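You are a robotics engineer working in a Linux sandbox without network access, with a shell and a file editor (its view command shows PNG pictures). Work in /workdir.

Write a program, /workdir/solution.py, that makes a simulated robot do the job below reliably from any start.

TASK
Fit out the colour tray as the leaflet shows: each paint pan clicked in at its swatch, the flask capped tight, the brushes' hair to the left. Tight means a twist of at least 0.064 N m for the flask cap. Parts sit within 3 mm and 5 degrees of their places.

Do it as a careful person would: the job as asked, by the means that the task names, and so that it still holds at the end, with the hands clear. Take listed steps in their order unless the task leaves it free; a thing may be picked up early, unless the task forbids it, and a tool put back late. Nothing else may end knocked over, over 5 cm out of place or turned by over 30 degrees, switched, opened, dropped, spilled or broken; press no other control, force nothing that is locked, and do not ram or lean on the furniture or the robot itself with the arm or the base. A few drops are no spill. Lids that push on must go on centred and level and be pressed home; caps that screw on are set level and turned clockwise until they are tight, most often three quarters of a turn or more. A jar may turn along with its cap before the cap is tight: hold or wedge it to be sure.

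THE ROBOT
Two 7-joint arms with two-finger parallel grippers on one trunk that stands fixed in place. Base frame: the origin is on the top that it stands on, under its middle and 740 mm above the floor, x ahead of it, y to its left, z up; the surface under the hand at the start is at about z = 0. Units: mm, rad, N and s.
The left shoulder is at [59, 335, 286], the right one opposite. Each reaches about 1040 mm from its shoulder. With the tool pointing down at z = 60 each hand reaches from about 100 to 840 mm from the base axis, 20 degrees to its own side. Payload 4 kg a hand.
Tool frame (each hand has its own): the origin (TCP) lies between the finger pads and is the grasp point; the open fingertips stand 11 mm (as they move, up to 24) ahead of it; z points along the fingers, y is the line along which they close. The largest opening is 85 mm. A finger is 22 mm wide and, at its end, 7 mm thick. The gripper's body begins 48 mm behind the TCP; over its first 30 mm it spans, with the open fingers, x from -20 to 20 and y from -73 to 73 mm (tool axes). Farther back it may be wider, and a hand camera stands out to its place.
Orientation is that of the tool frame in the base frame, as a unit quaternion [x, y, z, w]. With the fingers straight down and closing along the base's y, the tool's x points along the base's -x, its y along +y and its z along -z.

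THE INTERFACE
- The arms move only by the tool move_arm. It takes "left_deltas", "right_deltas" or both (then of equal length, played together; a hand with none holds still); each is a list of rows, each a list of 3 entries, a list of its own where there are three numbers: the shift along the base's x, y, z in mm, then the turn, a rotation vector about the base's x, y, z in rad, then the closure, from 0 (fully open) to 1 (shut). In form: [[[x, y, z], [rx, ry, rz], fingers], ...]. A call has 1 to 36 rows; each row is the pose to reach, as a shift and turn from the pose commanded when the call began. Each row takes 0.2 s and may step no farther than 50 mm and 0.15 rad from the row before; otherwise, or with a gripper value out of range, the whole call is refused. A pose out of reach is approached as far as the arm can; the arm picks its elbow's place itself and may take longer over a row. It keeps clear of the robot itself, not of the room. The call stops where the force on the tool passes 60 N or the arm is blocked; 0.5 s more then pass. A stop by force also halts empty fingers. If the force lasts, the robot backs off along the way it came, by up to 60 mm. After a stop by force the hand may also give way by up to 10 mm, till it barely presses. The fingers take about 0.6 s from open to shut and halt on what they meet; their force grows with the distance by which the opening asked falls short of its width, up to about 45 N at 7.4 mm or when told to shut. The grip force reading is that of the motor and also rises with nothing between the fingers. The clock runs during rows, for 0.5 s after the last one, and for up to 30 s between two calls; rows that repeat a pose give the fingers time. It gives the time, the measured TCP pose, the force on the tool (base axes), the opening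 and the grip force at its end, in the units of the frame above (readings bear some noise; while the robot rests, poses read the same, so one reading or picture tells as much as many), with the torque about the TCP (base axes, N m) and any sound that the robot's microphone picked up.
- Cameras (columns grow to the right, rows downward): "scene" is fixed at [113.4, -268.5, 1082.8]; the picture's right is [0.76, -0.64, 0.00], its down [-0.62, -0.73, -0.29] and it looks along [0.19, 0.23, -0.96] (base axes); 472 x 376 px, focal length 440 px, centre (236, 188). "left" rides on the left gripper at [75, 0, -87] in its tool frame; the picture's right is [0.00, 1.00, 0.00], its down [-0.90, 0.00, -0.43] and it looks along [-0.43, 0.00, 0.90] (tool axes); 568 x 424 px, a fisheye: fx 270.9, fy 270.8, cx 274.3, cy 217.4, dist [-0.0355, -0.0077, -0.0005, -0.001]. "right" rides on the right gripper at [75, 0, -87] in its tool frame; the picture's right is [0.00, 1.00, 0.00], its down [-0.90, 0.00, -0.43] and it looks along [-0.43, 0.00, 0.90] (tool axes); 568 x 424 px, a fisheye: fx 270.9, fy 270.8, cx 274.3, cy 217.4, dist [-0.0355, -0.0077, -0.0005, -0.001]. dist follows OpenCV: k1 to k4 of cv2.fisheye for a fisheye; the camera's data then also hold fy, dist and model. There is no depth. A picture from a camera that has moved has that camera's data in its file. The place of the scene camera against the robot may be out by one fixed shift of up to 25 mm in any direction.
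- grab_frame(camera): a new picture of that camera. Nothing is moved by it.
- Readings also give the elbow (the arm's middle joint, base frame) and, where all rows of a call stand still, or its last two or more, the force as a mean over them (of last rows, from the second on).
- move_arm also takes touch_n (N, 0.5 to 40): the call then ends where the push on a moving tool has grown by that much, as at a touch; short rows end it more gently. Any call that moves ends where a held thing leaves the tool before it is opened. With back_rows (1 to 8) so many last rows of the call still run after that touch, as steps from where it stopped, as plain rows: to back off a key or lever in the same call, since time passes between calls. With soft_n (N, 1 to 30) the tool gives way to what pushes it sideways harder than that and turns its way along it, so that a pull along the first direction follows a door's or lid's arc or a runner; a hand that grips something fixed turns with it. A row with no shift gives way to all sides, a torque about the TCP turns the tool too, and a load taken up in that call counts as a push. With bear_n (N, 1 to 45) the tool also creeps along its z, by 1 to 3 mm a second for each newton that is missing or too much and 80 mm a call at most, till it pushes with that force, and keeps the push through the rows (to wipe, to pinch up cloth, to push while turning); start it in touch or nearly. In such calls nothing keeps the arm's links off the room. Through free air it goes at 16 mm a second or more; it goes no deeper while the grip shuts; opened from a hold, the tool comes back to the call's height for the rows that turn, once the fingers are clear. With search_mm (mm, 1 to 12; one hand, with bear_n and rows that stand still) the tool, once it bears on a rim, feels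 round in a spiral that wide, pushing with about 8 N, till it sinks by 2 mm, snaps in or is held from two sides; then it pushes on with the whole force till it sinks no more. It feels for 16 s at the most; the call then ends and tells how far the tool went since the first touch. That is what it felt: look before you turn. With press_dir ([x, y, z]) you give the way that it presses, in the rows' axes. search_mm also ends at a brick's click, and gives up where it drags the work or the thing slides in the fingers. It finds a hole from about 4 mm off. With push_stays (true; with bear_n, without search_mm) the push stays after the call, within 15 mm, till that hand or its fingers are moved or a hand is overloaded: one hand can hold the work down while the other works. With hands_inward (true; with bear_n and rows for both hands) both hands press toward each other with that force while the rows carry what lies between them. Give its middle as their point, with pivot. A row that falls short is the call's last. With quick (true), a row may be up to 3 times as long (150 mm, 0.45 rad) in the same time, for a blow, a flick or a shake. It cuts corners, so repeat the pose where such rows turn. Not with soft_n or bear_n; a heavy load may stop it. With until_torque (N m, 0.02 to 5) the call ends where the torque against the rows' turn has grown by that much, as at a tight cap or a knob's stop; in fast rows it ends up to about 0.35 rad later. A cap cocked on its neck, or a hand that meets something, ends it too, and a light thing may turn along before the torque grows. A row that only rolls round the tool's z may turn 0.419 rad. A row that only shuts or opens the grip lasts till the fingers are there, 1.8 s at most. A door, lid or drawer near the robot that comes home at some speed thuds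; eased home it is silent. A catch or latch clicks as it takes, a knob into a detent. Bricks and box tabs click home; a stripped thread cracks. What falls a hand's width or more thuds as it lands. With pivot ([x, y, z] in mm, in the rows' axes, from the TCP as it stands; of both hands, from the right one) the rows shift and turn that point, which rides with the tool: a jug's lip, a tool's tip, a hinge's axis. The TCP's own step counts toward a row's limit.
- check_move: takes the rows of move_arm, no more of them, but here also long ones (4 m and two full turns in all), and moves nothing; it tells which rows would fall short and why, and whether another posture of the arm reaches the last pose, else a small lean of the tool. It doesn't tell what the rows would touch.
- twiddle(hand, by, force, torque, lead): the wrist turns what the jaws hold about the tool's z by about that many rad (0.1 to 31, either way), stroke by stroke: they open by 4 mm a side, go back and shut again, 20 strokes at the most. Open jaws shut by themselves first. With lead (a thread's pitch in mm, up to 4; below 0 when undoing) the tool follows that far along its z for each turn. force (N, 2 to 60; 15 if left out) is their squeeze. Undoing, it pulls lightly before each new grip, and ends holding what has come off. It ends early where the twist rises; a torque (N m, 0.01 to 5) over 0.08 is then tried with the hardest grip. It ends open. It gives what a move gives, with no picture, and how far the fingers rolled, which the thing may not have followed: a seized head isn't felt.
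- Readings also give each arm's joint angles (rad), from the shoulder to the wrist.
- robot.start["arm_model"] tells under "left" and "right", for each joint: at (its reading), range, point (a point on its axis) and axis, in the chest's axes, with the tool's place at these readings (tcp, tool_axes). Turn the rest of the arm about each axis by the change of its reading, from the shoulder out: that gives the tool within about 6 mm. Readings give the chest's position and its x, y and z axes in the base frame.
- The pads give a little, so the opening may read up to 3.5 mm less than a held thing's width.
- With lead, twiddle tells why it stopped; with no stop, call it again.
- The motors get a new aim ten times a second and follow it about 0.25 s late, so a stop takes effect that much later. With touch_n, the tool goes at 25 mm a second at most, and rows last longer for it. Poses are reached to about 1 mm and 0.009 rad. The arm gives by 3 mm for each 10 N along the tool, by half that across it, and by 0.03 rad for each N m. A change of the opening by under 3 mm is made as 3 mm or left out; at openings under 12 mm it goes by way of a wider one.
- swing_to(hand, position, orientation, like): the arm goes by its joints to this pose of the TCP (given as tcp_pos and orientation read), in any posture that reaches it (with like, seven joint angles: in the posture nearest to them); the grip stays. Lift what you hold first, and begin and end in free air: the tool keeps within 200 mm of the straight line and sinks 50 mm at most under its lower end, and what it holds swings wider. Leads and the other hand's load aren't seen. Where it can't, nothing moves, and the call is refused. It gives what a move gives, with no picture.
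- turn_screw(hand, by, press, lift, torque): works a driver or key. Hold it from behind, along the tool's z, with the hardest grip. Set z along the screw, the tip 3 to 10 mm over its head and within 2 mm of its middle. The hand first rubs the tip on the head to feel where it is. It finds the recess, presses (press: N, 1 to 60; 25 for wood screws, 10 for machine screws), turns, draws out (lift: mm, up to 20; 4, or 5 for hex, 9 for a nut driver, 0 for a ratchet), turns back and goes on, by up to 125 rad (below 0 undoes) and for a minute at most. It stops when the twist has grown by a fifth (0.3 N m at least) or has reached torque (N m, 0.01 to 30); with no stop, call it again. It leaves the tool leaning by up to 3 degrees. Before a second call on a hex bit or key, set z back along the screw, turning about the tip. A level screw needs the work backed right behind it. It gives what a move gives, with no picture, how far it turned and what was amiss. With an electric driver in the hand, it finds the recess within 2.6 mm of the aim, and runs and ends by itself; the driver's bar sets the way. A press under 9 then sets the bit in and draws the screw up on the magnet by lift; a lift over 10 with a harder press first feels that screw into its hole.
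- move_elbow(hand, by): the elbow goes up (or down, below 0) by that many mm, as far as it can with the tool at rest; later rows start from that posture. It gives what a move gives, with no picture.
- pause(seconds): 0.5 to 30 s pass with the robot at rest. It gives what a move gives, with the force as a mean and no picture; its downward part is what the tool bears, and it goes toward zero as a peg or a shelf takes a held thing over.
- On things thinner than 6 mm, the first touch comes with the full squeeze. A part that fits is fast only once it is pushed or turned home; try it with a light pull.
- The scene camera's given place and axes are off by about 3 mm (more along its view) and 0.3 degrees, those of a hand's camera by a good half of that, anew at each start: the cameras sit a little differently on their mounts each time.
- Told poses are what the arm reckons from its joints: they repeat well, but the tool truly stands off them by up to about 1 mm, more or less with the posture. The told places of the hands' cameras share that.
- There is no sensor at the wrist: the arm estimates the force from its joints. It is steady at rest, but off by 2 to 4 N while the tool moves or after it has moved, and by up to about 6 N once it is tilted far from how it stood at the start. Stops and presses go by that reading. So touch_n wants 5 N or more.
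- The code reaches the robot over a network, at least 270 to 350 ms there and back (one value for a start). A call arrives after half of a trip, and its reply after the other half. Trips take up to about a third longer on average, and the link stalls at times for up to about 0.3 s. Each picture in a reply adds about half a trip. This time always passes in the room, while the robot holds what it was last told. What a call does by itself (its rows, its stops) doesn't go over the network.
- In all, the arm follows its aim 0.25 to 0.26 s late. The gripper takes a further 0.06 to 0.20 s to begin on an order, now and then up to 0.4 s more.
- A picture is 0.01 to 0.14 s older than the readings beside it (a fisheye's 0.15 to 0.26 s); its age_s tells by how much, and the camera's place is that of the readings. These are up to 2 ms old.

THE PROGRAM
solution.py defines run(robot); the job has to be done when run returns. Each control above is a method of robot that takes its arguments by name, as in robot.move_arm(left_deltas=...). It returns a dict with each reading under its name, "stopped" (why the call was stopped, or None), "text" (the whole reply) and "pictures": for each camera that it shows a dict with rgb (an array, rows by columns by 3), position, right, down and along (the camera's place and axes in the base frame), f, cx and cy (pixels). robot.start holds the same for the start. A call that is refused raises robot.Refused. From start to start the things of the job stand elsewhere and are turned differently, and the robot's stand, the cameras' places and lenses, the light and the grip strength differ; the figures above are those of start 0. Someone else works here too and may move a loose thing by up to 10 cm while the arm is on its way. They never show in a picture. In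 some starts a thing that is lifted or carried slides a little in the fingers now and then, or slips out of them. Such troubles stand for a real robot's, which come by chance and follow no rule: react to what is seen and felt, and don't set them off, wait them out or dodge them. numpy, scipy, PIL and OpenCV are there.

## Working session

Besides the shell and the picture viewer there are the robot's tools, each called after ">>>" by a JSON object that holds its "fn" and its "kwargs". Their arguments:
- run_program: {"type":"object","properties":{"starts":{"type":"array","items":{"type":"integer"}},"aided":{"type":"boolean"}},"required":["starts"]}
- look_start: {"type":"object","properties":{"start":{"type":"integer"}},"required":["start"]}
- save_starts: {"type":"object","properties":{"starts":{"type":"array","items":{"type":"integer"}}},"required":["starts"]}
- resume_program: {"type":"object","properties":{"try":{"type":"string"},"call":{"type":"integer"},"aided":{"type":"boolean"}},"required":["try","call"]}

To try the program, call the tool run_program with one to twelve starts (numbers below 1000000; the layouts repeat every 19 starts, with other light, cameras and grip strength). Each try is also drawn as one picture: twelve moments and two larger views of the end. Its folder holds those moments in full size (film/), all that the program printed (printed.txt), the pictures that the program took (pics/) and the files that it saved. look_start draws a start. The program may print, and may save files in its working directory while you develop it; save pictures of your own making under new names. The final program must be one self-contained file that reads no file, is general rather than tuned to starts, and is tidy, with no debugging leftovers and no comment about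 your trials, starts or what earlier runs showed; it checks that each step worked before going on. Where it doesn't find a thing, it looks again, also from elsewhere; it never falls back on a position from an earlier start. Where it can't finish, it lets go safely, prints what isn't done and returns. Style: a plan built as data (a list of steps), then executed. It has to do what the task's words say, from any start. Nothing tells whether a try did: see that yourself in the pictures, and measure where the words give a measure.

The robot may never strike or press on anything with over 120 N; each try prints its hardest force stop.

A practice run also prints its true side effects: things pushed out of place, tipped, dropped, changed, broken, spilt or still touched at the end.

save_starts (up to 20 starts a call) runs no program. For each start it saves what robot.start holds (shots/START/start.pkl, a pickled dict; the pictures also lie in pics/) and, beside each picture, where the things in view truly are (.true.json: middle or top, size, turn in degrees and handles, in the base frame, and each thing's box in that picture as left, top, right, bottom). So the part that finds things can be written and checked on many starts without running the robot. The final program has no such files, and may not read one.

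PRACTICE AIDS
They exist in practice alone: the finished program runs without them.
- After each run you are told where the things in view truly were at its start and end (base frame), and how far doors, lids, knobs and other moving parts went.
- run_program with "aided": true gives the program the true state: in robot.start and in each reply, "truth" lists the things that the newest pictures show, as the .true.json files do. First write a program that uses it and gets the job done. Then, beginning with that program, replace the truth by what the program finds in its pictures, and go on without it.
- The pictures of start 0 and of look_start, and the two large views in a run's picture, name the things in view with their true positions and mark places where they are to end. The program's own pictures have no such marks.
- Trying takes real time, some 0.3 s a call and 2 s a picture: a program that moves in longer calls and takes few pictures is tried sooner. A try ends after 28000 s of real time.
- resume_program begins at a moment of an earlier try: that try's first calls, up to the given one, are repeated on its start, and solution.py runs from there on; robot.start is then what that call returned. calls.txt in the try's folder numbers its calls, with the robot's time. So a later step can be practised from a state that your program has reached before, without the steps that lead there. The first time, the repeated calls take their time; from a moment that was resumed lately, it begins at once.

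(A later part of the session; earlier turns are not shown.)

```bash
cd /workdir; cat src/a_head.py src/b_model.py src/c_view.py
```

```text
"""Fits out the colour tray: pans, eraser, tile, cups, flask, cap and brushes, in the leaflet's order.

Units are mm, rad, N and s. The tray's own axes are X to the leaflet's right and Y to its back.
"""
import contextlib
import functools
import itertools
import math
import re
from dataclasses import dataclass, field, replace

import cv2
import numpy as np
from scipy.optimize import linear_sum_assignment
from scipy.spatial.transform import Rotation as Rot

DEG = math.pi / 180
UP = np.array([0.0, 0.0, 1.0])


def unit(angle):
    return np.array([math.cos(angle), math.sin(angle), 0.0])


def about_z(angle):
    return Rot.from_rotvec(angle * UP)


def wrap(angle, period=2 * math.pi):
    return (angle + period / 2) % period - period / 2


def heading(vector):
    return math.atan2(vector[1], vector[0])


def apart(a, b):
    """Distance as seen from above."""
    return math.hypot(a[0] - b[0], a[1] - b[1])


@dataclass
class Pose:
    place: np.ndarray
    turn: Rot

    @staticmethod
    def flat(x, y, z, yaw):
        return Pose(np.array([x, y, z], float), about_z(yaw))

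    @property
    def yaw(self):
        return heading(self.turn.apply([1.0, 0, 0]))

    def at(self, points):
        return self.place + self.turn.apply(np.array(points, float))

    def inverse(self):
        return Pose(-self.turn.inv().apply(self.place), self.turn.inv())

    def __mul__(self, other):
        return Pose(self.at(other.place), self.turn * other.turn)

    def moved(self, shift=(0, 0, 0), spin=(0, 0, 0)):
        return Pose(self.place + np.array(shift, float), Rot.from_rotvec(spin) * self.turn)


def raised(pose, height):
    return pose.moved(max(0.0, height - pose.place[2]) * UP)


# ---------------------------------------------------------------- the kit

TRAY = (316, 194)
PLATE, FLOOR = 19.0, 14.0    # heights of the tray's white plate and of its wells' floors
RAIL_TOP, NOTCH = 34.0, 25.0
RACK = 11.5                  # the height at which the brushes are laid out
RAILS = (-90, -12)
EITHER, BRIGHT, DARK, WARM = range(4)    # an outline's inside against its outside
OUTWARD = np.array([(0, 0, 0), (-1, -1, -1), (1, 1, 1), (-1, 0, 1)])    # how red, green and blue then change
NEAR, FAR = 1, -1            # an edge counts only where both of its faces are turned to the camera, or just one


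def edge(point, outward, inside=EITHER, half=0, other=UP):
    """A point of an edge between two faces, with their normals."""
    return (*point, *outward, inside, half, *other)


def outline(z, size, inside=EITHER, half=0, middle=(0, 0), spacing=3.0):
    """Edges along a level circle (one size) or rectangle (two)."""
    if len(size) == 1:
        angles = np.linspace(0, 2 * math.pi, int(math.pi * size[0] / spacing), endpoint=False)
        places = [(angle, size[0] / 2, 0) for angle in angles]
    else:
        places = [(k * math.pi / 2, size[k % 2] / 2, t) for k, length in enumerate(np.tile(size[::-1], 2) - 4)
                  for t in np.linspace(-length / 2, length / 2, max(2, int(length / spacing) + 1))]
    return np.array([edge((*middle, z) + depth * unit(angle) + t * unit(angle + math.pi / 2), unit(angle), inside, half)
                     for angle, depth, t in places])


def barrel(stations):
    """The silhouette of a brass part that lies on its side, from rows of place along x, radius and axis height."""
    def radial(angle):
        return np.roll(unit(angle), 1)

    rows = []
    for angle in np.radians(range(0, 360, 15)):
        for k, (x, radius, height) in enumerate(stations):
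            point = (x, 0, height) + radius * radial(angle)
            if k in (0, len(stations) - 1):
                rows.append(edge(point, (np.sign(x), 0, 0), WARM, FAR, radial(angle)))
            else:
                rows.append(edge(point, radial(angle - 7.5 * DEG), WARM, FAR, radial(angle + 7.5 * DEG)))
    return np.array(rows)


def patch(z, size, middle=(0, 0)):
    """Points spread over a level rectangle."""
    x, y = np.meshgrid(np.linspace(-0.5, 0.5, 7) * size[0], np.linspace(-0.5, 0.5, 7) * size[1])
    return np.stack([x.ravel() + middle[0], y.ravel() + middle[1], np.full(x.size, z)], 1)


def brush_edges():
    """The handle's sides and end, and both ends of the ferrule; the hair points along -x."""
    sides = [edge((x, 4.5 * side, 4.5), (0, side, 0)) for x in range(-22, 48, 4) for side in (-1, 1)]
    ends = [edge((x, y, z), (way, 0, 0), inside) for y in np.linspace(-1.5, 1.5, 6)
            for x, z, way, inside in ((-53.2, 7.5, -1, BRIGHT), (-25, 8.5, 1, BRIGHT), (75, 5, 1, EITHER))]
    return np.array(sides + ends, float)


@dataclass(eq=False)
class Kind:
    """A sort of part, in one way of resting on the table. Its own origin is the middle of its foot."""
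    name: str
    size: tuple          # seen from above: a diameter, or lengths along its x and y
    height: float        # of the top that is seen from above
    symmetry: int        # how many turns about z leave it the same
    edges: np.ndarray
    face: np.ndarray     # points that show its colour
    tips: float          # how far over its foot the fingertips end when it is gripped
    well: tuple = ()
    warm: np.ndarray = None          # points that are brass or brown
    warmth: float = 0.3              # their saturation, at least
    brightness: tuple = (0.2, 9)     # of the face, against the table
    saturation: float = 1.0          # at most
    mottle: float = 1.0              # at most
    turned: 'Kind' = None            # if it has tipped over: what it becomes when its x is turned upward

    @property
    def round(self):
        return len(self.size) == 1

    @property
    def radius(self):
        return np.linalg.norm(self.size) / 2

    @property
    def top(self):
        return self.edges[:, 2].max()

    def halo(self):
        """Points all round it, a little way off."""
        return outline(self.height, tuple(length + 22 for length in self.size), spacing=5)[:, :3]


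PAN = Kind('pan', (19, 30), 11, 2,
           np.vstack([outline(11, (16.5, 27.5), DARK, spacing=2), outline(11, (19.2, 30.2), BRIGHT, spacing=2)]),
           patch(11, (10, 17)), 7.0, (19.8, 30.8), mottle=0.15)
ERASER = Kind('eraser', (22, 34), 16, 2, outline(15.7, (22, 34), spacing=2), patch(16, (13, 22)), 7.5, (23.2, 35.2),
              brightness=(1.3, 2.6), saturation=0.25, mottle=0.05)
TILE = Kind('tile', (100, 48), 15, 2, outline(14.7, (100, 48), BRIGHT), patch(15, (80, 36)), 7.0, (101.3, 49.1),
            brightness=(1.5, 9), saturation=0.2)
CUP = Kind('cup', (37.5,), 28, 12,
           np.vstack([outline(27.3, (37.2,), WARM, FAR, spacing=2), outline(28, (37.2,), BRIGHT, NEAR, spacing=2),
                      outline(0.5, (32,), WARM, NEAR, spacing=2)]),
           patch(28, (22, 22)), 12.0, (33.1,), warm=patch(28, (22, 22)))
FLASK = Kind('flask', (34, 34), 42, 4,
             np.vstack([outline(41.5, (33.7, 33.7), EITHER, FAR), outline(52, (18,), BRIGHT, spacing=2),
                        outline(0.5, (33.7, 33.7), DARK, NEAR)]),
             outline(42, (27, 27), spacing=2)[:, :3], 18.0, (35.2, 35.2),
             warm=patch(52, (11, 11)), brightness=(0, 1.5), saturation=0.5)
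CAP = Kind('cap', (25.5,), 13, 12,
           np.vstack([outline(12.7, (25.3,), spacing=2), outline(0.3, (25.5,), DARK, NEAR)]),
           patch(13, (14, 14)), 3.0, warm=patch(13, (14, 14)), mottle=0.085)
BRUSH = Kind('brush', (150, 9), 9, 1, brush_edges(), patch(5, (70, 5), (15, 0)), 0.5,
             warm=patch(5, (6, 1), (-58, 0)), warmth=0.1)


def tipped(turned, size, height, symmetry=1, edges=None, **changes):
    """A part that has tipped over. One that lies on its side has its top toward +x."""
    edges = outline(height - 0.3, size, spacing=2) if edges is None else edges
    face = patch(height, (0.55 * size[0], 0.55 * size[-1]))
    brass = face if turned.warm is not None else None
    return replace(turned, **{**dict(size=size, height=height, symmetry=symmetry, edges=edges, face=face, warm=brass,
                                     tips=max(3.0, height / 2 - 6), turned=turned), **changes})


WHITE = dict(brightness=(1.4, 9), saturation=0.18)
PAN_SIDE = tipped(PAN, (11, 30), 19, **WHITE)
CUP_SIDE = tipped(CUP, (28, 35), 35, edges=barrel([(x, 16 + max(0, x - 7) / 2.7, 17.3 + x / 11) for x in np.linspace(-14, 14, 13)]))
CAP_SIDE = tipped(CAP, (13, 25.5), 25.5, edges=barrel([(x, 12.7, 12.7) for x in np.linspace(-6.5, 6.5, 8)]), mottle=1)
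TIPPED = [PAN_SIDE, tipped(PAN, (11, 19), 30, **WHITE), tipped(PAN_SIDE, (19, 30), 11, 2),
          tipped(ERASER, (16, 34), 22, 2), tipped(ERASER, (16, 22), 34, 2),
          CUP_SIDE, tipped(CUP_SIDE, (33,), 28, 12), CAP_SIDE, tipped(CAP_SIDE, (25.5,), 13, 12),
          tipped(FLASK, (42, 34), 34, warm=patch(25, (3, 8), (28, 0)))]

# Hue (degrees), saturation and brightness against the grey table.
PAINTS = {
    'yellow': (51, 0.46, 1.62), 'orange': (23, 0.52, 1.57), 'red': (2, 0.68, 1.66), 'pink': (338, 0.30, 1.54),
    'purple': (270, 0.60, 1.54), 'blue': (229, 0.59, 1.47), 'teal': (185, 0.61, 1.43), 'green': (100, 0.61, 1.31),
    'buff': (39, 0.27, 1.55), 'umber': (18, 0.54, 1.05), 'grey': (217, 0.12, 1.27), 'black': (225, 0.11, 0.49)}

PAN_WELLS = [(-132 + 29 * k, y) for y in (55, 1) for k in range(6)]
SWATCHES = [(x, 83.4 if y > 30 else -22.4) for x, y in PAN_WELLS]
WELLS = {**{well: PAN for well in PAN_WELLS},
         (62, 2): ERASER, (94, -60): TILE, (122, 60): CUP, (122, 2): CUP, (62, 60): FLASK}


def tray_edges(filled):
    parts = [outline(PLATE, (306.4, 184.3), BRIGHT, spacing=7)]
    parts += [outline(PLATE, kind.well, DARK, middle=well, spacing=6)
              for well, kind in WELLS.items() if well not in filled]
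    parts += [outline(PLATE, (21.8, 9.8), DARK, middle=swatch, spacing=8) for swatch in SWATCHES]
    return np.vstack(parts)


# ---------------------------------------------------------------- pictures and edge fits

class View:
    """A hand camera's picture, with its lens and the part of it that the gripper leaves free."""

    def __init__(self, picture, opening, mount):
        self.picture = picture
        self.image = cv2.GaussianBlur(picture['rgb'].astype(np.float32), (0, 0), 0.6)
        self.focal, self.centre = np.array([[picture['f'], picture['fy']], [picture['cx'], picture['cy']]])
        self.gap, self.flank = 1.93 * (opening / 2 - 2), 2.6 * (opening / 2 + 22)
        self.set_mount(mount)

    def grey(self):
        """The colour of the table, which is the commonest of the dull colours in the picture."""
        colours = self.image[4:240:4, 100:460:4].reshape(-1, 3)
        dull = (np.ptp(colours, axis=1) < 0.4 * colours.max(1)) & (colours.min(1) > 40) & (colours.max(1) < 215)
        return np.median(colours[dull] if dull.any() else colours, 0) + 1

    def set_mount(self, mount):
        """Corrects the told camera by a shift (mm) and a turn (mrad) in its own axes."""
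        told = np.array([self.picture[key] for key in ('right', 'down', 'along')], float)
        self.place = np.array(self.picture['position'], float) + mount[:3] @ told
        self.axes = Rot.from_rotvec(mount[3:] / 1000).as_matrix().T @ told

    def pixels(self, points):
        q = (points - self.place) @ self.axes.T
        across = np.hypot(q[..., 0], q[..., 1]) + 1e-9
        angle = np.minimum(np.arctan2(across, q[..., 2]), 1.3)
        bent = angle * np.polyval([*self.picture['dist'][::-1], 1], angle * angle)
        return self.centre + self.focal * q[..., :2] * (bent / across)[..., None]

    def shows(self, pixels):
        side, row = np.abs(pixels[..., 0] - self.centre[0]), pixels[..., 1]
        inside = (row > 3) & (np.hypot(side, row - self.centre[1]) < 266)
        return inside & ((row < 240) | ((side < self.gap) & (row < 330)) | ((side > self.flank) & (row < 290)))

    def covers(self, points):
        """Whether these points show, and from near enough."""
        return np.linalg.norm(points.mean(0) - self.place) < 480 and self.shows(self.pixels(points)).mean() > 0.95

    def sample(self, pixels):
        pixels = pixels.astype(np.float32)
        return cv2.remap(self.image, pixels[..., 0], pixels[..., 1], cv2.INTER_LINEAR)

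    def colours(self, points):
        """The colours at those of the points that show."""
        pixels = self.pixels(points)
        pixels = pixels[self.shows(pixels)]
        return self.sample(pixels[None])[0] if len(pixels) else np.zeros((0, 3))

    def from_above(self, middle, half, z, step):
        """The plane at height z as a square picture (columns along x, rows along y), and where it is valid."""
        ticks = np.arange(-half, half + step / 2, step)
        x, y = np.meshgrid(middle[0] + ticks, middle[1] + ticks)
        points = np.dstack([x, y, np.full_like(x, z)])
        pixels = self.pixels(points)
        return self.sample(pixels), self.shows(pixels), points


SLIDE = np.eye(6)[[0, 1, 5]] * [[1], [1], [DEG]]
SLIDE_AND_RISE = np.vstack([SLIDE, np.eye(6)[2]])


@dataclass
class Fit:
    pose: Pose
    share: float = 0.0
    seen: float = 0.0
    matches: tuple = ()


def clearest(fits):
    return max(filter(None, fits), key=lambda fit: fit.share, default=None)


def robust_step(slopes, misses, stiffness):
    """The step that best takes up the misses, little swayed by outliers and held back by a prior."""
    step = np.zeros(slopes.shape[1])
    for scale in (1.5, 0.8, 0.5, 0.5):
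        weighted = slopes.T / (1 + ((misses - slopes @ step) / scale) ** 2)
        step = np.linalg.solve(weighted @ slopes + np.diag(stiffness), weighted @ misses)
    return step


def fit_edges(view, edges, pose, reach, freedoms=SLIDE):
    """Lays a model's edges on the picture's. Each freedom is a shift and a turn; the first ones are searched."""
    for stage in range(3):
        points, outward, other = pose.at(edges[:, :3]), pose.turn.apply(edges[:, 3:6]), pose.turn.apply(edges[:, 8:])
        pixels = view.pixels(points)
        wanted = edges[:, 7] * ((view.place - points) * outward).sum(1) * ((view.place - points) * other).sum(1) >= 0
        used = wanted & view.shows(pixels)
        if used.sum() < 8:
            return Fit(pose)
        points, outward, pixels, model = points[used], outward[used], pixels[used], edges[used]
        along = view.pixels(points + np.cross(other[used], outward)) - pixels
        normal = along[:, ::-1] * [1, -1] / np.linalg.norm(along, axis=1)[:, None]
        normal *= np.sign(((view.pixels(points + outward) - pixels) * normal).sum(1))[:, None]
        slopes = np.stack([((view.pixels(points + f[:3] + np.cross(f[3:], points - pose.place)) - pixels)
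                            * normal).sum(1) for f in freedoms], 1)
        searched = slopes[:, :len(reach)]
        span = int(2 * (np.abs(searched) @ reach).max()) + 2 if stage == 0 else 3
        profile = view.sample(pixels[:, None] + normal[:, None] * (np.arange(-span - 2, span + 3) / 2)[:, None])
        rise = profile[:, 4:] - profile[:, :-4]
        strength = np.linalg.norm(rise, axis=2) * ((rise * OUTWARD[model[:, 6:7].astype(int)]).sum(2) >= 0)
        rows = np.arange(len(points))
        if stage == 0:
            counts = np.clip(np.abs(searched).max(0) * reach / 1.2, 1, 12).astype(int)
            grid = np.array(list(itertools.product(*[np.linspace(-r, r, 2 * n + 1) for r, n in zip(reach, counts)])))
            index = np.rint(2 * grid @ searched.T).astype(int) + span
            gain = np.sqrt(np.minimum(strength, 150))[rows, index].mean(1)
            step = np.zeros(len(freedoms))
            step[:len(reach)] = grid[np.argmax(gain * (1 - 0.03 * ((grid / reach) ** 2).sum(1)))]
        else:
            peak = np.clip(strength.argmax(1), 1, 2 * span - 1)
            before, top, after = (strength[rows, peak + k] for k in (-1, 0, 1))
            misses = (peak - span + np.clip((before - after) / (2 * (before - 2 * top + after) - 1e-6), -1, 1)) / 2
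            good = (top > 14) & (top >= before) & (top >= after)
            step = robust_step(slopes[good], misses[good], np.full(len(freedoms), 0.3))
            good &= np.abs(misses - slopes @ step) < 0.9
        pose = pose.moved(*np.split(step @ freedoms, 2))
    matches = model[good, :3], (pixels + normal * misses[:, None])[good], normal[good]
    return Fit(pose, good.mean(), used.sum() / wanted.sum(), matches)
```

```bash
cd /workdir; cat src/d_find.py src/e_arm.py
```

```text
# ---------------------------------------------------------------- finding things

def tray_pattern(step, filled):
    """The tray's light and dark areas as a square picture, with the even part taken out."""
    ticks = np.arange(-200, 201, step)
    x, y = np.meshgrid(ticks, ticks)

    def box(middle, size):
        return (np.abs(x - middle[0]) < size[0] / 2) & (np.abs(y - middle[1]) < size[-1] / 2)

    pattern = 2.0 * box((0, 0), (306, 184)) - box((0, 0), TRAY)
    for well, kind in WELLS.items():
        pattern[box(well, kind.well)] = 0.3 if well in filled else -0.6
    for rail in RAILS:
        pattern[box((rail, -64), (9, 50))] = -0.6
    pattern = cv2.GaussianBlur(pattern.astype(np.float32), (0, 0), 0.8)
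    return pattern - cv2.GaussianBlur(pattern, (0, 0), 20 / step)


def refit_tray(view, pose, filled):
    """The tray near a known pose, or None."""
    fit = fit_edges(view, tray_edges(filled), pose, np.array([6, 6, 2.0]), SLIDE_AND_RISE)
    return fit if fit.share > 0.5 and fit.seen > 0.2 else None


def find_tray(view, filled):
    """The tray anywhere in the picture, or None."""
    step = 4
    image, valid, points = view.from_above(view.place + 110 * view.axes[2], 440, PLATE, step)
    level = np.log(image.min(2) + 30)
    spread = [cv2.GaussianBlur(a.astype(np.float32), (0, 0), 20 / step) for a in (level * valid, valid)]
    relief = (np.clip(level - spread[0] / (spread[1] + 1e-6), -0.3, 0.3) * valid).astype(np.float32)
    pattern, peaks = tray_pattern(step, filled), []
    for degrees in range(0, 360, 3):
        spin = cv2.getRotationMatrix2D(((len(pattern) - 1) / 2,) * 2, -degrees, 1)
        scores = cv2.filter2D(relief, -1, cv2.warpAffine(pattern, spin, pattern.shape), borderType=cv2.BORDER_CONSTANT)
        _, score, _, (column, row) = cv2.minMaxLoc(scores)
        peaks.append((score, *points[row, column, :2], degrees * DEG))
    fits = [refit_tray(view, Pose.flat(x, y, 0, yaw), filled) for _, x, y, yaw in sorted(peaks)[-4:]]
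    return clearest(fits)


def calibrate(views, fits):
    """The camera's mount and the tray's pose that explain several pictures of the tray together."""
    def misses(guess):
        tray, found = Pose.flat(guess[6], guess[7], 0, guess[8] / 1000), []
        for view, fit in zip(views, fits):
            view.set_mount(guess[:6])
            points, pixels, normals = fit.matches
            found.append(((view.pixels(tray.at(points)) - pixels) * normals).sum(1))
        return np.concatenate(found)

    guess = np.array([0] * 6 + [*fits[0].pose.place[:2], 1000 * fits[0].pose.yaw], float)
    for _ in range(2):
        now = misses(guess)
        slopes = np.stack([(misses(guess + 0.01 * e) - now) / 0.01 for e in np.eye(9)], 1)
        guess = guess + robust_step(slopes, -now, [1, 1, 1, 0.3, 0.3, 0.3, 0, 0, 0])
    return guess[:6], Pose.flat(guess[6], guess[7], 0, guess[8] / 1000)


@dataclass(eq=False)
class Sighting:
    kind: Kind
    pose: Pose
    tint: np.ndarray     # its colour, as tint_of gives it
    share: float         # of its edges that were found
    distance: float      # from the camera
    score: float = 0.9   # how well its outline stood out
    votes: list = field(default_factory=list)    # the share in each picture that should show it
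    rough: bool = False  # whether it is known only well enough to be moved to a better place

    @property
    def support(self):
        return np.count_nonzero(self.votes)

    @property
    def quality(self):
        agreement = (self.support + 0.5) / (len(self.votes) + 1)
        return self.score * agreement + 0.3 * sum(self.votes) / max(self.support, 1)

    @property
    def doubtful(self):
        return (self.quality < 0.72 and self.support < 4) or (self.support < 2 and self.distance > 330)

    def overlaps(self, other):
        return apart(self.pose.place, other.pose.place) < 0.4 * (min(self.kind.size) + min(other.kind.size))

    def repeats(self, other):
        return self.kind is other.kind and apart(self.pose.place, other.pose.place) < 7

    def boxed(self):
        """The same as an upright box round it, to be gripped low and in its middle."""
        kind = self.kind
        sag = self.pose.turn.apply(outline(0, kind.size)[:, :3])[:, 2].max()
        foot = raised(Pose.flat(*self.pose.at(kind.height / 2 * UP)[:2], self.pose.place[2] - sag, self.pose.yaw), 0)
        height, tips = self.pose.place[2] - foot.place[2] + np.array([kind.height + sag, min(kind.tips, 4)])
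        size = tuple(length + 6 for length in kind.size)
        box = replace(kind, size=size, height=height, edges=outline(height, size), tips=tips, turned=None)
        return replace(self, kind=box, pose=foot, rough=True)

    def put_to_vote(self, view):
        again = sight(view, self.kind, self.pose, (4, 4, 6))
        if again and apart(again.pose.place, self.pose.place) < 5:
            self.votes.append(again.share)
        elif view.covers(self.pose.at(self.kind.edges[:, :3])):
            self.votes.append(0.0)


def hsv(colours):
    """Hue (degrees), saturation and brightness of a colour, or of each in a list."""
    return cv2.cvtColor(np.float32(colours).reshape(1, -1, 3), cv2.COLOR_RGB2HSV).reshape(np.shape(colours)).T


def tint_of(hue, saturation, brightness):
    """A colour as a point, so that like colours lie close together. Bright light washes out the vivid ones."""
    return min(saturation, 0.55) * unit(hue * DEG) + 0.5 * math.log(min(brightness, 1.65) + 0.01) * UP


def appearance(view, kind, pose):
    """The colour of what lies at this pose, and whether it looks like a thing of this kind on the table."""
    face, around = view.colours(pose.at(kind.face)), view.colours(pose.at(kind.halo))
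    if len(face) < 30 or len(around) < 10:
        return None, False
    aloft = kind is BRUSH or pose.place[2] > 0
    colour, table = np.median(face, 0), view.grey if aloft else np.median(around, 0)
    hue, saturation, brightness = hsv(colour / (table + 1))
    mottle = np.linalg.norm(face - colour, axis=1).mean() / (np.linalg.norm(colour) + 20)
    even = aloft or np.mean(np.linalg.norm(around - table, axis=1) < 0.25 * np.linalg.norm(table)) > 0.4
    likely = (even and hsv(table / view.grey)[1] < 0.2 and saturation <= kind.saturation and mottle <= kind.mottle
              and kind.brightness[0] < brightness < kind.brightness[1])
    if likely and kind.warm is not None:
        warm = view.colours(pose.at(kind.warm))
        warm_hue, warm_saturation, _ = hsv(np.median(warm, 0) / (table + 1)) if len(warm) else (0, 0, 0)
        likely = 12 < warm_hue < 55 and warm_saturation > kind.warmth
    return tint_of(hue, saturation, 1.0 if kind is BRUSH else brightness), likely


def sight(view, kind, pose, reach=(3, 3, 6), score=0.9, proof=0.6):
    """A thing of this kind lying near this pose, or None. From near, that share of its edges is proof enough."""
    freedoms = SLIDE[:2] if kind.round else SLIDE
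    fit = fit_edges(view, kind.edges, pose, np.array(reach[:len(freedoms)], float), freedoms)
    tint, likely = appearance(view, kind, fit.pose)
    distance = np.linalg.norm(view.place - fit.pose.place)
    if tint is None or fit.share <= 0.3 or fit.seen <= 0.8:
        return None
    unmistakable = distance < 210 and fit.share > proof
    upside_down = kind is PAN and fit.share < 0.7 and math.hypot(*tint[:2]) < 0.09 and tint[2] > 0.17
    if (likely or unmistakable) and not upside_down:
        return Sighting(kind, fit.pose, tint, fit.share, distance, score)
    return None


def sight_any_way(view, kind, place):
    """The same for a thing on the table whose turn is not known."""
    poses = [Pose.flat(*place[:2], 0, degrees * DEG) for degrees in range(0, 360 // kind.symmetry, 30)]
    reach = (0.4 * kind.radius, 0.4 * kind.radius, 15)
    one = clearest(sight(view, kind, pose, reach) for pose in poses if appearance(view, kind, pose)[1])
    return one and replace(one, score=0.9 * one.share)


def edge_vectors(image, valid):
    """How clearly an edge runs through each pixel (up to 100), as a vector at twice the angle of its normal."""
    gx, gy = (cv2.Sobel(image, cv2.CV_32F, *order) / 8 for order in ((1, 0), (0, 1)))
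    xx, yy, xy = (np.einsum('ijk,ijk->ij', a, b) for a, b in ((gx, gx), (gy, gy), (gx, gy)))
    return np.array([xx - yy, 2 * xy]) * (100 * valid / (xx + yy + 5.0 ** 2))


class EdgeGrid:
    """Edge vectors by level, row and column, sorted by their direction, for outlines to be laid on them."""
    WAYS = 18

    def __init__(self, vectors, margin):
        self.shape, self.margin = vectors.shape[1:], np.array(margin)
        self.edges = np.array([np.pad((vectors[0] * math.cos(a) + vectors[1] * math.sin(a)).astype(np.int16),
                                      np.column_stack([margin, margin]))
                               for a in np.linspace(0, 2 * math.pi, self.WAYS, endpoint=False)])

    def peaks(self, size, scale, least, tilt=0.0, allowed=True):
        """Rows of score (up to 1), cell and turn where a circle or rectangle of this size lies on the edges."""
        radius, (depth, rows, columns) = np.linalg.norm(size) / 2, self.shape
        ring, symmetry = outline(0, size, spacing=radius / 4), 4 if size[0] == size[-1] else 2
        yaws = np.linspace(0, 2 * math.pi / symmetry, int(2 * radius / symmetry) if len(size) > 1 else 1, False)
        tilts = [np.arange(-n, n + 1) * tilt / max(n, 1) for n in (int(size[k] * tilt / 10) for k in (0, -1))]
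        turns = Rot.from_euler('ZYX', list(itertools.product(yaws, *tilts)))
        points, normals = (np.einsum('tij,pj->tpi', turns.as_matrix(), ring[:, k:k + 3]) for k in (0, 3))
        cells = np.rint(points * scale).astype(int)[..., ::-1] + self.margin
        ways = np.rint(np.arctan2(normals[..., 1], normals[..., 0]) / math.pi * self.WAYS).astype(int) % self.WAYS
        handicaps = (15 * len(ring) * np.linalg.norm(turns.apply(UP)[:, :2], axis=1)).astype(np.int16)
        best = np.zeros(self.shape, np.int16)
        for handicap, *shape in zip(handicaps, ways, cells):
            parts = (self.edges[way, a:a + depth, b:b + rows, c:c + columns] for way, (a, b, c) in zip(*shape))
            best = np.maximum(best, sum(parts) - handicap)
        best *= allowed
        top = best.max(0)
        for row, column in np.argwhere((top > 100 * least * len(ring)) & (top >= cv2.dilate(top, np.ones((13, 13))))):
            cell = best[:, row, column].argmax(), row, column
            sums = self.edges[(ways, *np.moveaxis(cells + cell, 2, 0))].sum(1) - handicaps
            yield sums.max() / (100 * len(ring)), cell, turns[sums.argmax()]


def find_parts(view, kinds, skip):
    """All things of these kinds whose outlines show on the table, but for those at places to skip."""
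    step, level, found = 1.7, 11, []
    image, valid, points = view.from_above(view.place + 90 * view.axes[2], 400, level, step)
    grid = EdgeGrid(edge_vectors(image, valid)[:, None], (0, 45, 45))
    for kind in kinds:
        zoom = (view.place[2] - level) / (view.place[2] - kind.edges[0, 2])
        for score, (_, row, column), turn in grid.peaks(kind.size, min(zoom, 1.3) / step, 0.55):
            pose = Pose((view.place + (points[row, column] - view.place) / zoom) * [1, 1, 0], turn)
            if not skip(pose.place) and appearance(view, kind, pose)[1]:
                found.append(sight(view, kind, pose, score=score))
    return list(filter(None, found))


def brass_share(views, kind, pose):
    """How much of the room that a thing would take up is brass, in all the views together."""
    points = pose.at(patch(kind.height / 2, (0.7 * kind.size[0], 0.7 * kind.size[-1])))
    hue, saturation, _ = hsv(np.vstack([np.ones(3)] + [view.colours(points) / view.grey for view in views]))
    return np.mean((33 < hue) & (hue < 60) & (saturation > 0.4))


def find_fallen(views, middle, kinds, heights):
    """Things of these kinds near a place, level or tilted, that stand out over the known heights in all the views."""
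    step, rise, vectors = 1.7, 3.0, []
    levels = np.arange(rise, 76, rise)[:, None, None]
    for z in levels.ravel():
        images, valid, (points, *_) = zip(*(view.from_above(middle, 130, z, step) for view in views))
        vectors.append(sum(map(edge_vectors, images, valid)) / np.maximum(4, sum(valid)))
    known = heights(points.reshape(-1, 3)).reshape(points.shape[:2])
    grid = EdgeGrid(np.stack(vectors, 1) * (levels > known + 3), (11, 34, 34))
    for kind in kinds:
        size, top = ((100, 8), (25, 0, 5)) if kind is BRUSH else (kind.size, kind.height * UP)
        peaks = grid.peaks(size, 1 / np.array([step, step, rise]), 0.3, 24 * DEG, levels > known + kind.height - 8)
        for (score, (level, row, column), turn), way in itertools.product(peaks, (0, math.pi)):
            face = Pose(np.array([*points[row, column, :2], levels[level, 0, 0]]), turn * about_z(way))
            pose = raised(Pose(face.at(-np.array(top)), face.turn), max(known[row, column] - 3, 0.1))
            tints = [tint for tint, likely in (appearance(view, kind, pose) for view in views) if likely]
            if len(tints) > 1:
                brass = max(0.0, brass_share(views, kind, pose) - 0.7) if kind.name in ('cup', 'cap') else 0.0
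                worth = score + brass - 0.03 * (len(views) - len(tints))
                yield Sighting(kind, pose, np.median(tints, 0), score, 0, worth)


def find_brushes(view):
    """Red and blue handles of a brush's length that have hair at one end."""
    step = 1.5
    image, valid, points = view.from_above(view.place + 90 * view.axes[2], 400, 16, step)
    hue, saturation, _ = cv2.split(cv2.cvtColor(image / view.grey, cv2.COLOR_RGB2HSV))
    found = []
    for wanted, tolerance in ((0, 11), (218, 20)):
        mask = valid & (np.abs(wrap(hue - wanted, 360)) < tolerance) & (saturation > 0.4)
        mask = cv2.morphologyEx(mask.astype(np.uint8), cv2.MORPH_CLOSE, np.ones((3, 3)))
        for contour in cv2.findContours(mask, cv2.RETR_EXTERNAL, cv2.CHAIN_APPROX_NONE)[0]:
            thickness, length = step * np.sort(cv2.minAreaRect(contour)[1])
            if 80 < length < 120 and thickness < 16:
                rim = points[contour[:, 0, 1], contour[:, 0, 0]]
                axis = np.linalg.svd(rim - rim.mean(0), full_matrices=False)[2][0]
                poses = [Pose.flat(*(rim.mean(0) - 24 * way)[:2], RACK, heading(way)) for way in (axis, -axis)]
                found.append(clearest(sight(view, BRUSH, pose, (3, 3, 1)) for pose in poses))
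    return list(filter(None, found))


# ---------------------------------------------------------------- the arms

DOWN = Rot.from_quat([0, 1, 0, 0])
UPPER_ARM, FOREARM, HAND = 420.8, 314.3, 309.5    # the last from the wrist to the TCP
LEAST_SPAN, MOST_SPAN = 238.0, 690.0              # from the shoulder to the wrist
OPEN = 85.0
CAMERA = (75, 0, -87)                             # in the tool's axes
NO_LOAD = np.zeros((0, 4))


class Mishap(Exception):
    """Something didn't go as it should; the message tells what."""


def tool_turn(yaw, lean):
    """Fingers down, closing across the yaw and leaning about that line (below 0: toward the camera)."""
    return about_z(yaw) * DOWN * Rot.from_rotvec([0, lean, 0])


def yaw_and_lean(turn):
    yaw = heading(turn.apply([0, 1.0, 0])) - math.pi / 2
    return yaw, math.asin(-turn.apply(UP) @ unit(yaw))


def fingertips(opening):
    """How far the fingertips stand ahead of the TCP."""
    return math.sqrt(57 ** 2 - (opening / 2 - 6) ** 2) - 33.1


def hand_balls(pose, opening):
    """The fingers, knuckles, camera and wrist as rows of middle and radius."""
    tip, inner = fingertips(opening), opening / 2
    finger = [(x, inner + 3.5, tip - 3.5, 3.5) for x in (-7.5, 0, 7.5)]
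    finger += [(x, inner + 6, tip - 18, 6) for x in (-5, 5)]
    finger += [(0, inner + 13, tip - 40, 13), (0, inner / 2 + 32, -58, 20)]
    body = [(75, 0, -100, 28), (45, 0, -120, 28), (0, 0, -100, 42)] + [(0, 0, z, 48) for z in (-160, -230, -HAND)]
    balls = np.array([(x, side * y, z, r) for x, y, z, r in finger for side in (-1, 1)] + body, float)
    return np.column_stack([pose.at(balls[:, :3]), balls[:, 3]])


def steps_along(path, stride=48):
    """Poses along a path (a function of 0 to 1), no farther apart than a row may step."""
    count = 1
    while True:
        poses = [path(k / count) for k in range(count + 1)]
        excess = max(max(np.linalg.norm(a.place - b.place) / stride, (a.turn * b.turn.inv()).magnitude() / 0.145)
                     for a, b in itertools.pairwise(poses))
        if excess <= 1:
            return poses[1:]
        count = math.ceil(count * excess)


def line(start, goal):
    spin = (goal.turn * start.turn.inv()).as_rotvec()
    return steps_along(lambda t: start.moved(t * (goal.place - start.place), t * spin))


class Arm:
    def __init__(self, robot, side):
        self.robot, self.side = robot, side
        self.outward = 1 if side == 'left' else -1
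        self.shoulder = np.array([60.0, 330.0 * self.outward, 286.0])
        self.reply = robot.start
        self.opening = OPEN          # as last asked for
        self.mount = np.zeros(6)     # how the camera sits against its told place
        self.clicked = False         # whether the last thing heard was a part snapping in
        self.load = NO_LOAD          # what it holds, as balls in the tool's axes

    def reading(self, name):
        return np.array(self.reply[f'{self.side}_{name}'], float)

    @property
    def pose(self):
        return Pose(self.reading('tcp_pos'), Rot.from_quat(self.reading('orientation')))

    @property
    def width(self):
        return float(self.reading('gripper_width'))

    def look(self):
        return View(self.robot.grab_frame(camera=self.side)['pictures'][self.side], self.width, self.mount)

    def station(self, bearing, radius, height, roll, lean):
        """A pose given in degrees and mm about the shoulder, mirrored for the two arms."""
        bearing = -self.outward * bearing * DEG
        return Pose(self.shoulder * [1, 1, 0] + radius * unit(bearing) + height * UP,
                    tool_turn(bearing + self.outward * roll * DEG, lean * DEG))

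    def wrist(self, pose):
        return pose.at([0, 0, -HAND]) - self.shoulder

    def polar(self, pose, roll_near=math.pi):
        """The wrist's radius and bearing from the shoulder, and the tool's height, roll from that bearing and lean."""
        wrist, (yaw, lean) = self.wrist(pose), yaw_and_lean(pose.turn)
        roll = roll_near + wrap(yaw - heading(wrist) - roll_near)
        return np.array([math.hypot(*wrist[:2]), heading(wrist), pose.place[2], roll, lean])

    def from_polar(self, polar):
        radius, bearing, height, roll, lean = polar
        rise, turn = height + HAND * math.cos(lean) - self.shoulder[2], tool_turn(bearing + roll, lean)
        radius = max(radius, math.sqrt(max(0.0, LEAST_SPAN ** 2 - rise ** 2)))
        return Pose(self.shoulder + radius * unit(bearing) + rise * UP + turn.apply(HAND * UP), turn)

    def reaches(self, pose):
        """The last joint can't roll the camera through the side that faces the shoulder."""
        _, bearing, _, roll, _ = self.polar(pose)
        span = np.linalg.norm(self.wrist(pose))
        return LEAST_SPAN < span < MOST_SPAN and abs(roll - math.pi) < 163 * DEG and abs(bearing) < 160 * DEG

    def elbow(self, wrist):
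        """Where the elbow stands when it is up; both from the shoulder."""
        span = min(np.linalg.norm(wrist), UPPER_ARM + FOREARM - 1)
        bend = math.acos((UPPER_ARM ** 2 + span ** 2 - FOREARM ** 2) / (2 * UPPER_ARM * span))
        rise = math.atan2(wrist[2], math.hypot(*wrist[:2])) + bend
        return UPPER_ARM * (math.cos(rise) * unit(heading(wrist)) + math.sin(rise) * UP)

    def stoop(self, pose):
        """How far the upper arm leans toward the hand. Near the upright it may spin."""
        wrist = self.wrist(pose)
        return math.asin(self.elbow(wrist) @ unit(heading(wrist)) / UPPER_ARM)

    def skew(self, pose):
        """How far the forearm must roll for the tool to lean sideways. The arm tends to swing its elbow instead."""
        wrist, ahead = self.wrist(pose), pose.turn.apply(UP)
        side = unit(heading(wrist) + math.pi / 2)
        return math.atan2(ahead @ side, ahead @ np.cross(side, wrist - self.elbow(wrist)) / FOREARM)

    def other_balls(self, pose):
        """The load, and the forearm, which is thicker toward the elbow, whose place is less sure."""
        wrist = self.wrist(pose)
        forearm = self.elbow(wrist) - wrist
        load = [(*pose.at(ball[:3]), ball[3]) for ball in self.load]
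        return np.array(load + [(*(self.shoulder + wrist + t * forearm), 48 + 25 * t) for t in (0.25, 0.5, 0.75, 1)])

    def ends(self, goal, height):
        """The polar places at that height over the tool and over the goal."""
        rolled = math.pi - self.outward * self.reading('joint angles')[6]
        return self.polar(raised(self.pose, height), rolled), self.polar(raised(goal, height))

    def detours(self, a, b):
        """Rows of polar places by which to go round something on the way from a to b."""
        radii = (a[0], b[0], max(240, min(a[0], b[0]) - 90), 240)
        bearings = (a[1], b[1], (a[1] + b[1]) / 2, -self.outward * 55 * DEG)
        rows = []
        for level, attitude in itertools.product((max(a[2], b[2]), max(a[2], b[2]) + 110), (a[3:], b[3:])):
            rows += [((radius, bearing, level, *attitude),) for radius in radii for bearing in bearings]
            rows += [((radius, a[1], level, *attitude), (radius, b[1], level, *end[3:]))
                     for radius in radii[2:] for end in (a, b)]
        return [tuple(map(np.array, row)) for row in dict.fromkeys(rows) if self.reaches(self.from_polar(row[0]))]

    def route(self, goal, height, vias=()):
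        """Straight up to the height, round the shoulder by way of those polar places, and straight down."""
        start, (a, b) = self.pose, self.ends(goal, height)
        stride = 30 if len(self.load) else 48
        poses = [raised(start, height)] * 2 if height > start.place[2] + 5 else []
        for p, q in itertools.pairwise([a, *vias, b]):
            poses += steps_along(lambda t: self.from_polar(p + t * (q - p)), stride)
        return poses + [raised(goal, height), goal, goal] if height > goal.place[2] + 5 else poses + [goal]

    def rows(self, poses):
        """The poses as the robot takes them; a turn of over half a circle keeps its way round."""
        here, spin, rows = self.pose, np.zeros(3), []
        for pose in poses:
            short = (pose.turn * here.turn.inv()).as_rotvec()
            long = short * (1 - 2 * math.pi / (np.linalg.norm(short) + 1e-9))
            spin = min(short, long, key=lambda way: np.linalg.norm(way - spin))
            rows.append([list(pose.place - here.place), list(spin), 1 - self.opening / OPEN])
        return {f'{self.side}_deltas': rows}

    def can_follow(self, poses):
        poses = poses[::-1][::math.ceil(len(poses) / 36)][::-1]
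        return 'fall short' not in self.robot.check_move(**self.rows(poses))['text']

    def move(self, poses, opening=None, **options):
        """Runs straight from pose to pose; returns why it was stopped, or None."""
        self.opening = self.opening if opening is None else opening
        poses = [pose for leg in itertools.pairwise([self.pose, *poses]) for pose in line(*leg)]
        for first in range(0, len(poses), 36):
            try:
                self.reply = self.robot.move_arm(**self.rows(poses[first:first + 36]), **options)
            except self.robot.Refused as refusal:
                raise Mishap(f'a move was refused: {refusal}') from None
            for sound in re.findall(r'\b(snap|pop)\b', self.reply['text']):
                self.clicked = sound == 'snap'
            if self.reply['stopped']:
                break
        return self.reply['stopped']

    def rise(self, by):
        self.move([self.pose.moved(by * UP)])

    def let_go(self):
        here, self.load = self.pose, NO_LOAD
        self.move([here, here.moved(35 * UP)], min(OPEN, self.width + 11))

    def grip(self, opening):
        self.move([self.pose], opening)

    def travel(self, route, opening=None):
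        """Runs through the poses; in stages, with an eye on the elbow, where the way is long or the skew changes."""
        def stage_of(k):
            return k // 24, int((self.skew(route[k]) - skew) / (18 * DEG))

        skew = self.skew(self.pose)
        for number, (_, stage) in enumerate(itertools.groupby(range(len(route)), stage_of)):
            if number:
                self.mind_elbow(inward=150, outward=40)
            if self.move([route[k] for k in stage], opening):
                break
        return self.reply['stopped']

    def follow(self, route, opening=None):
        """The same, but it raises a Mishap unless it arrives."""
        stopped = self.travel(route, opening)
        if stopped and 'left the tool' in stopped:
            raise Mishap('it slipped out of the fingers')
        miss = route[-1].inverse() * self.pose
        if stopped or np.linalg.norm(miss.place) > 6 or miss.turn.magnitude() > 0.06:
            raise Mishap(f'the {self.side} hand did not arrive')

    @property
    def twisted(self):
        """Whether the upper arm has spun half round, as it may when it passes the upright."""
        return abs(self.reading('joint angles')[2]) > 95 * DEG

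    def swing_to(self, pose):
        """Goes by the joints, into the posture in which the arm waits."""
        like = [0, 0.24, 0, 1.01, 0, 1.88, float(self.reading('joint angles')[6])]
        with contextlib.suppress(self.robot.Refused):
            self.reply = self.robot.swing_to(hand=self.side, position=list(pose.place),
                                             orientation=list(pose.turn.as_quat()), like=like)

    def mind_elbow(self, inward=230, outward=90):
        """Brings the elbow back up if it has drifted to one side."""
        aside = (self.reading('elbow') - self.shoulder) @ unit(heading(self.wrist(self.pose)) + math.pi / 2)
        if not -inward < aside * self.outward < outward:
            self.reply = self.robot.move_elbow(hand=self.side, by=150)
```

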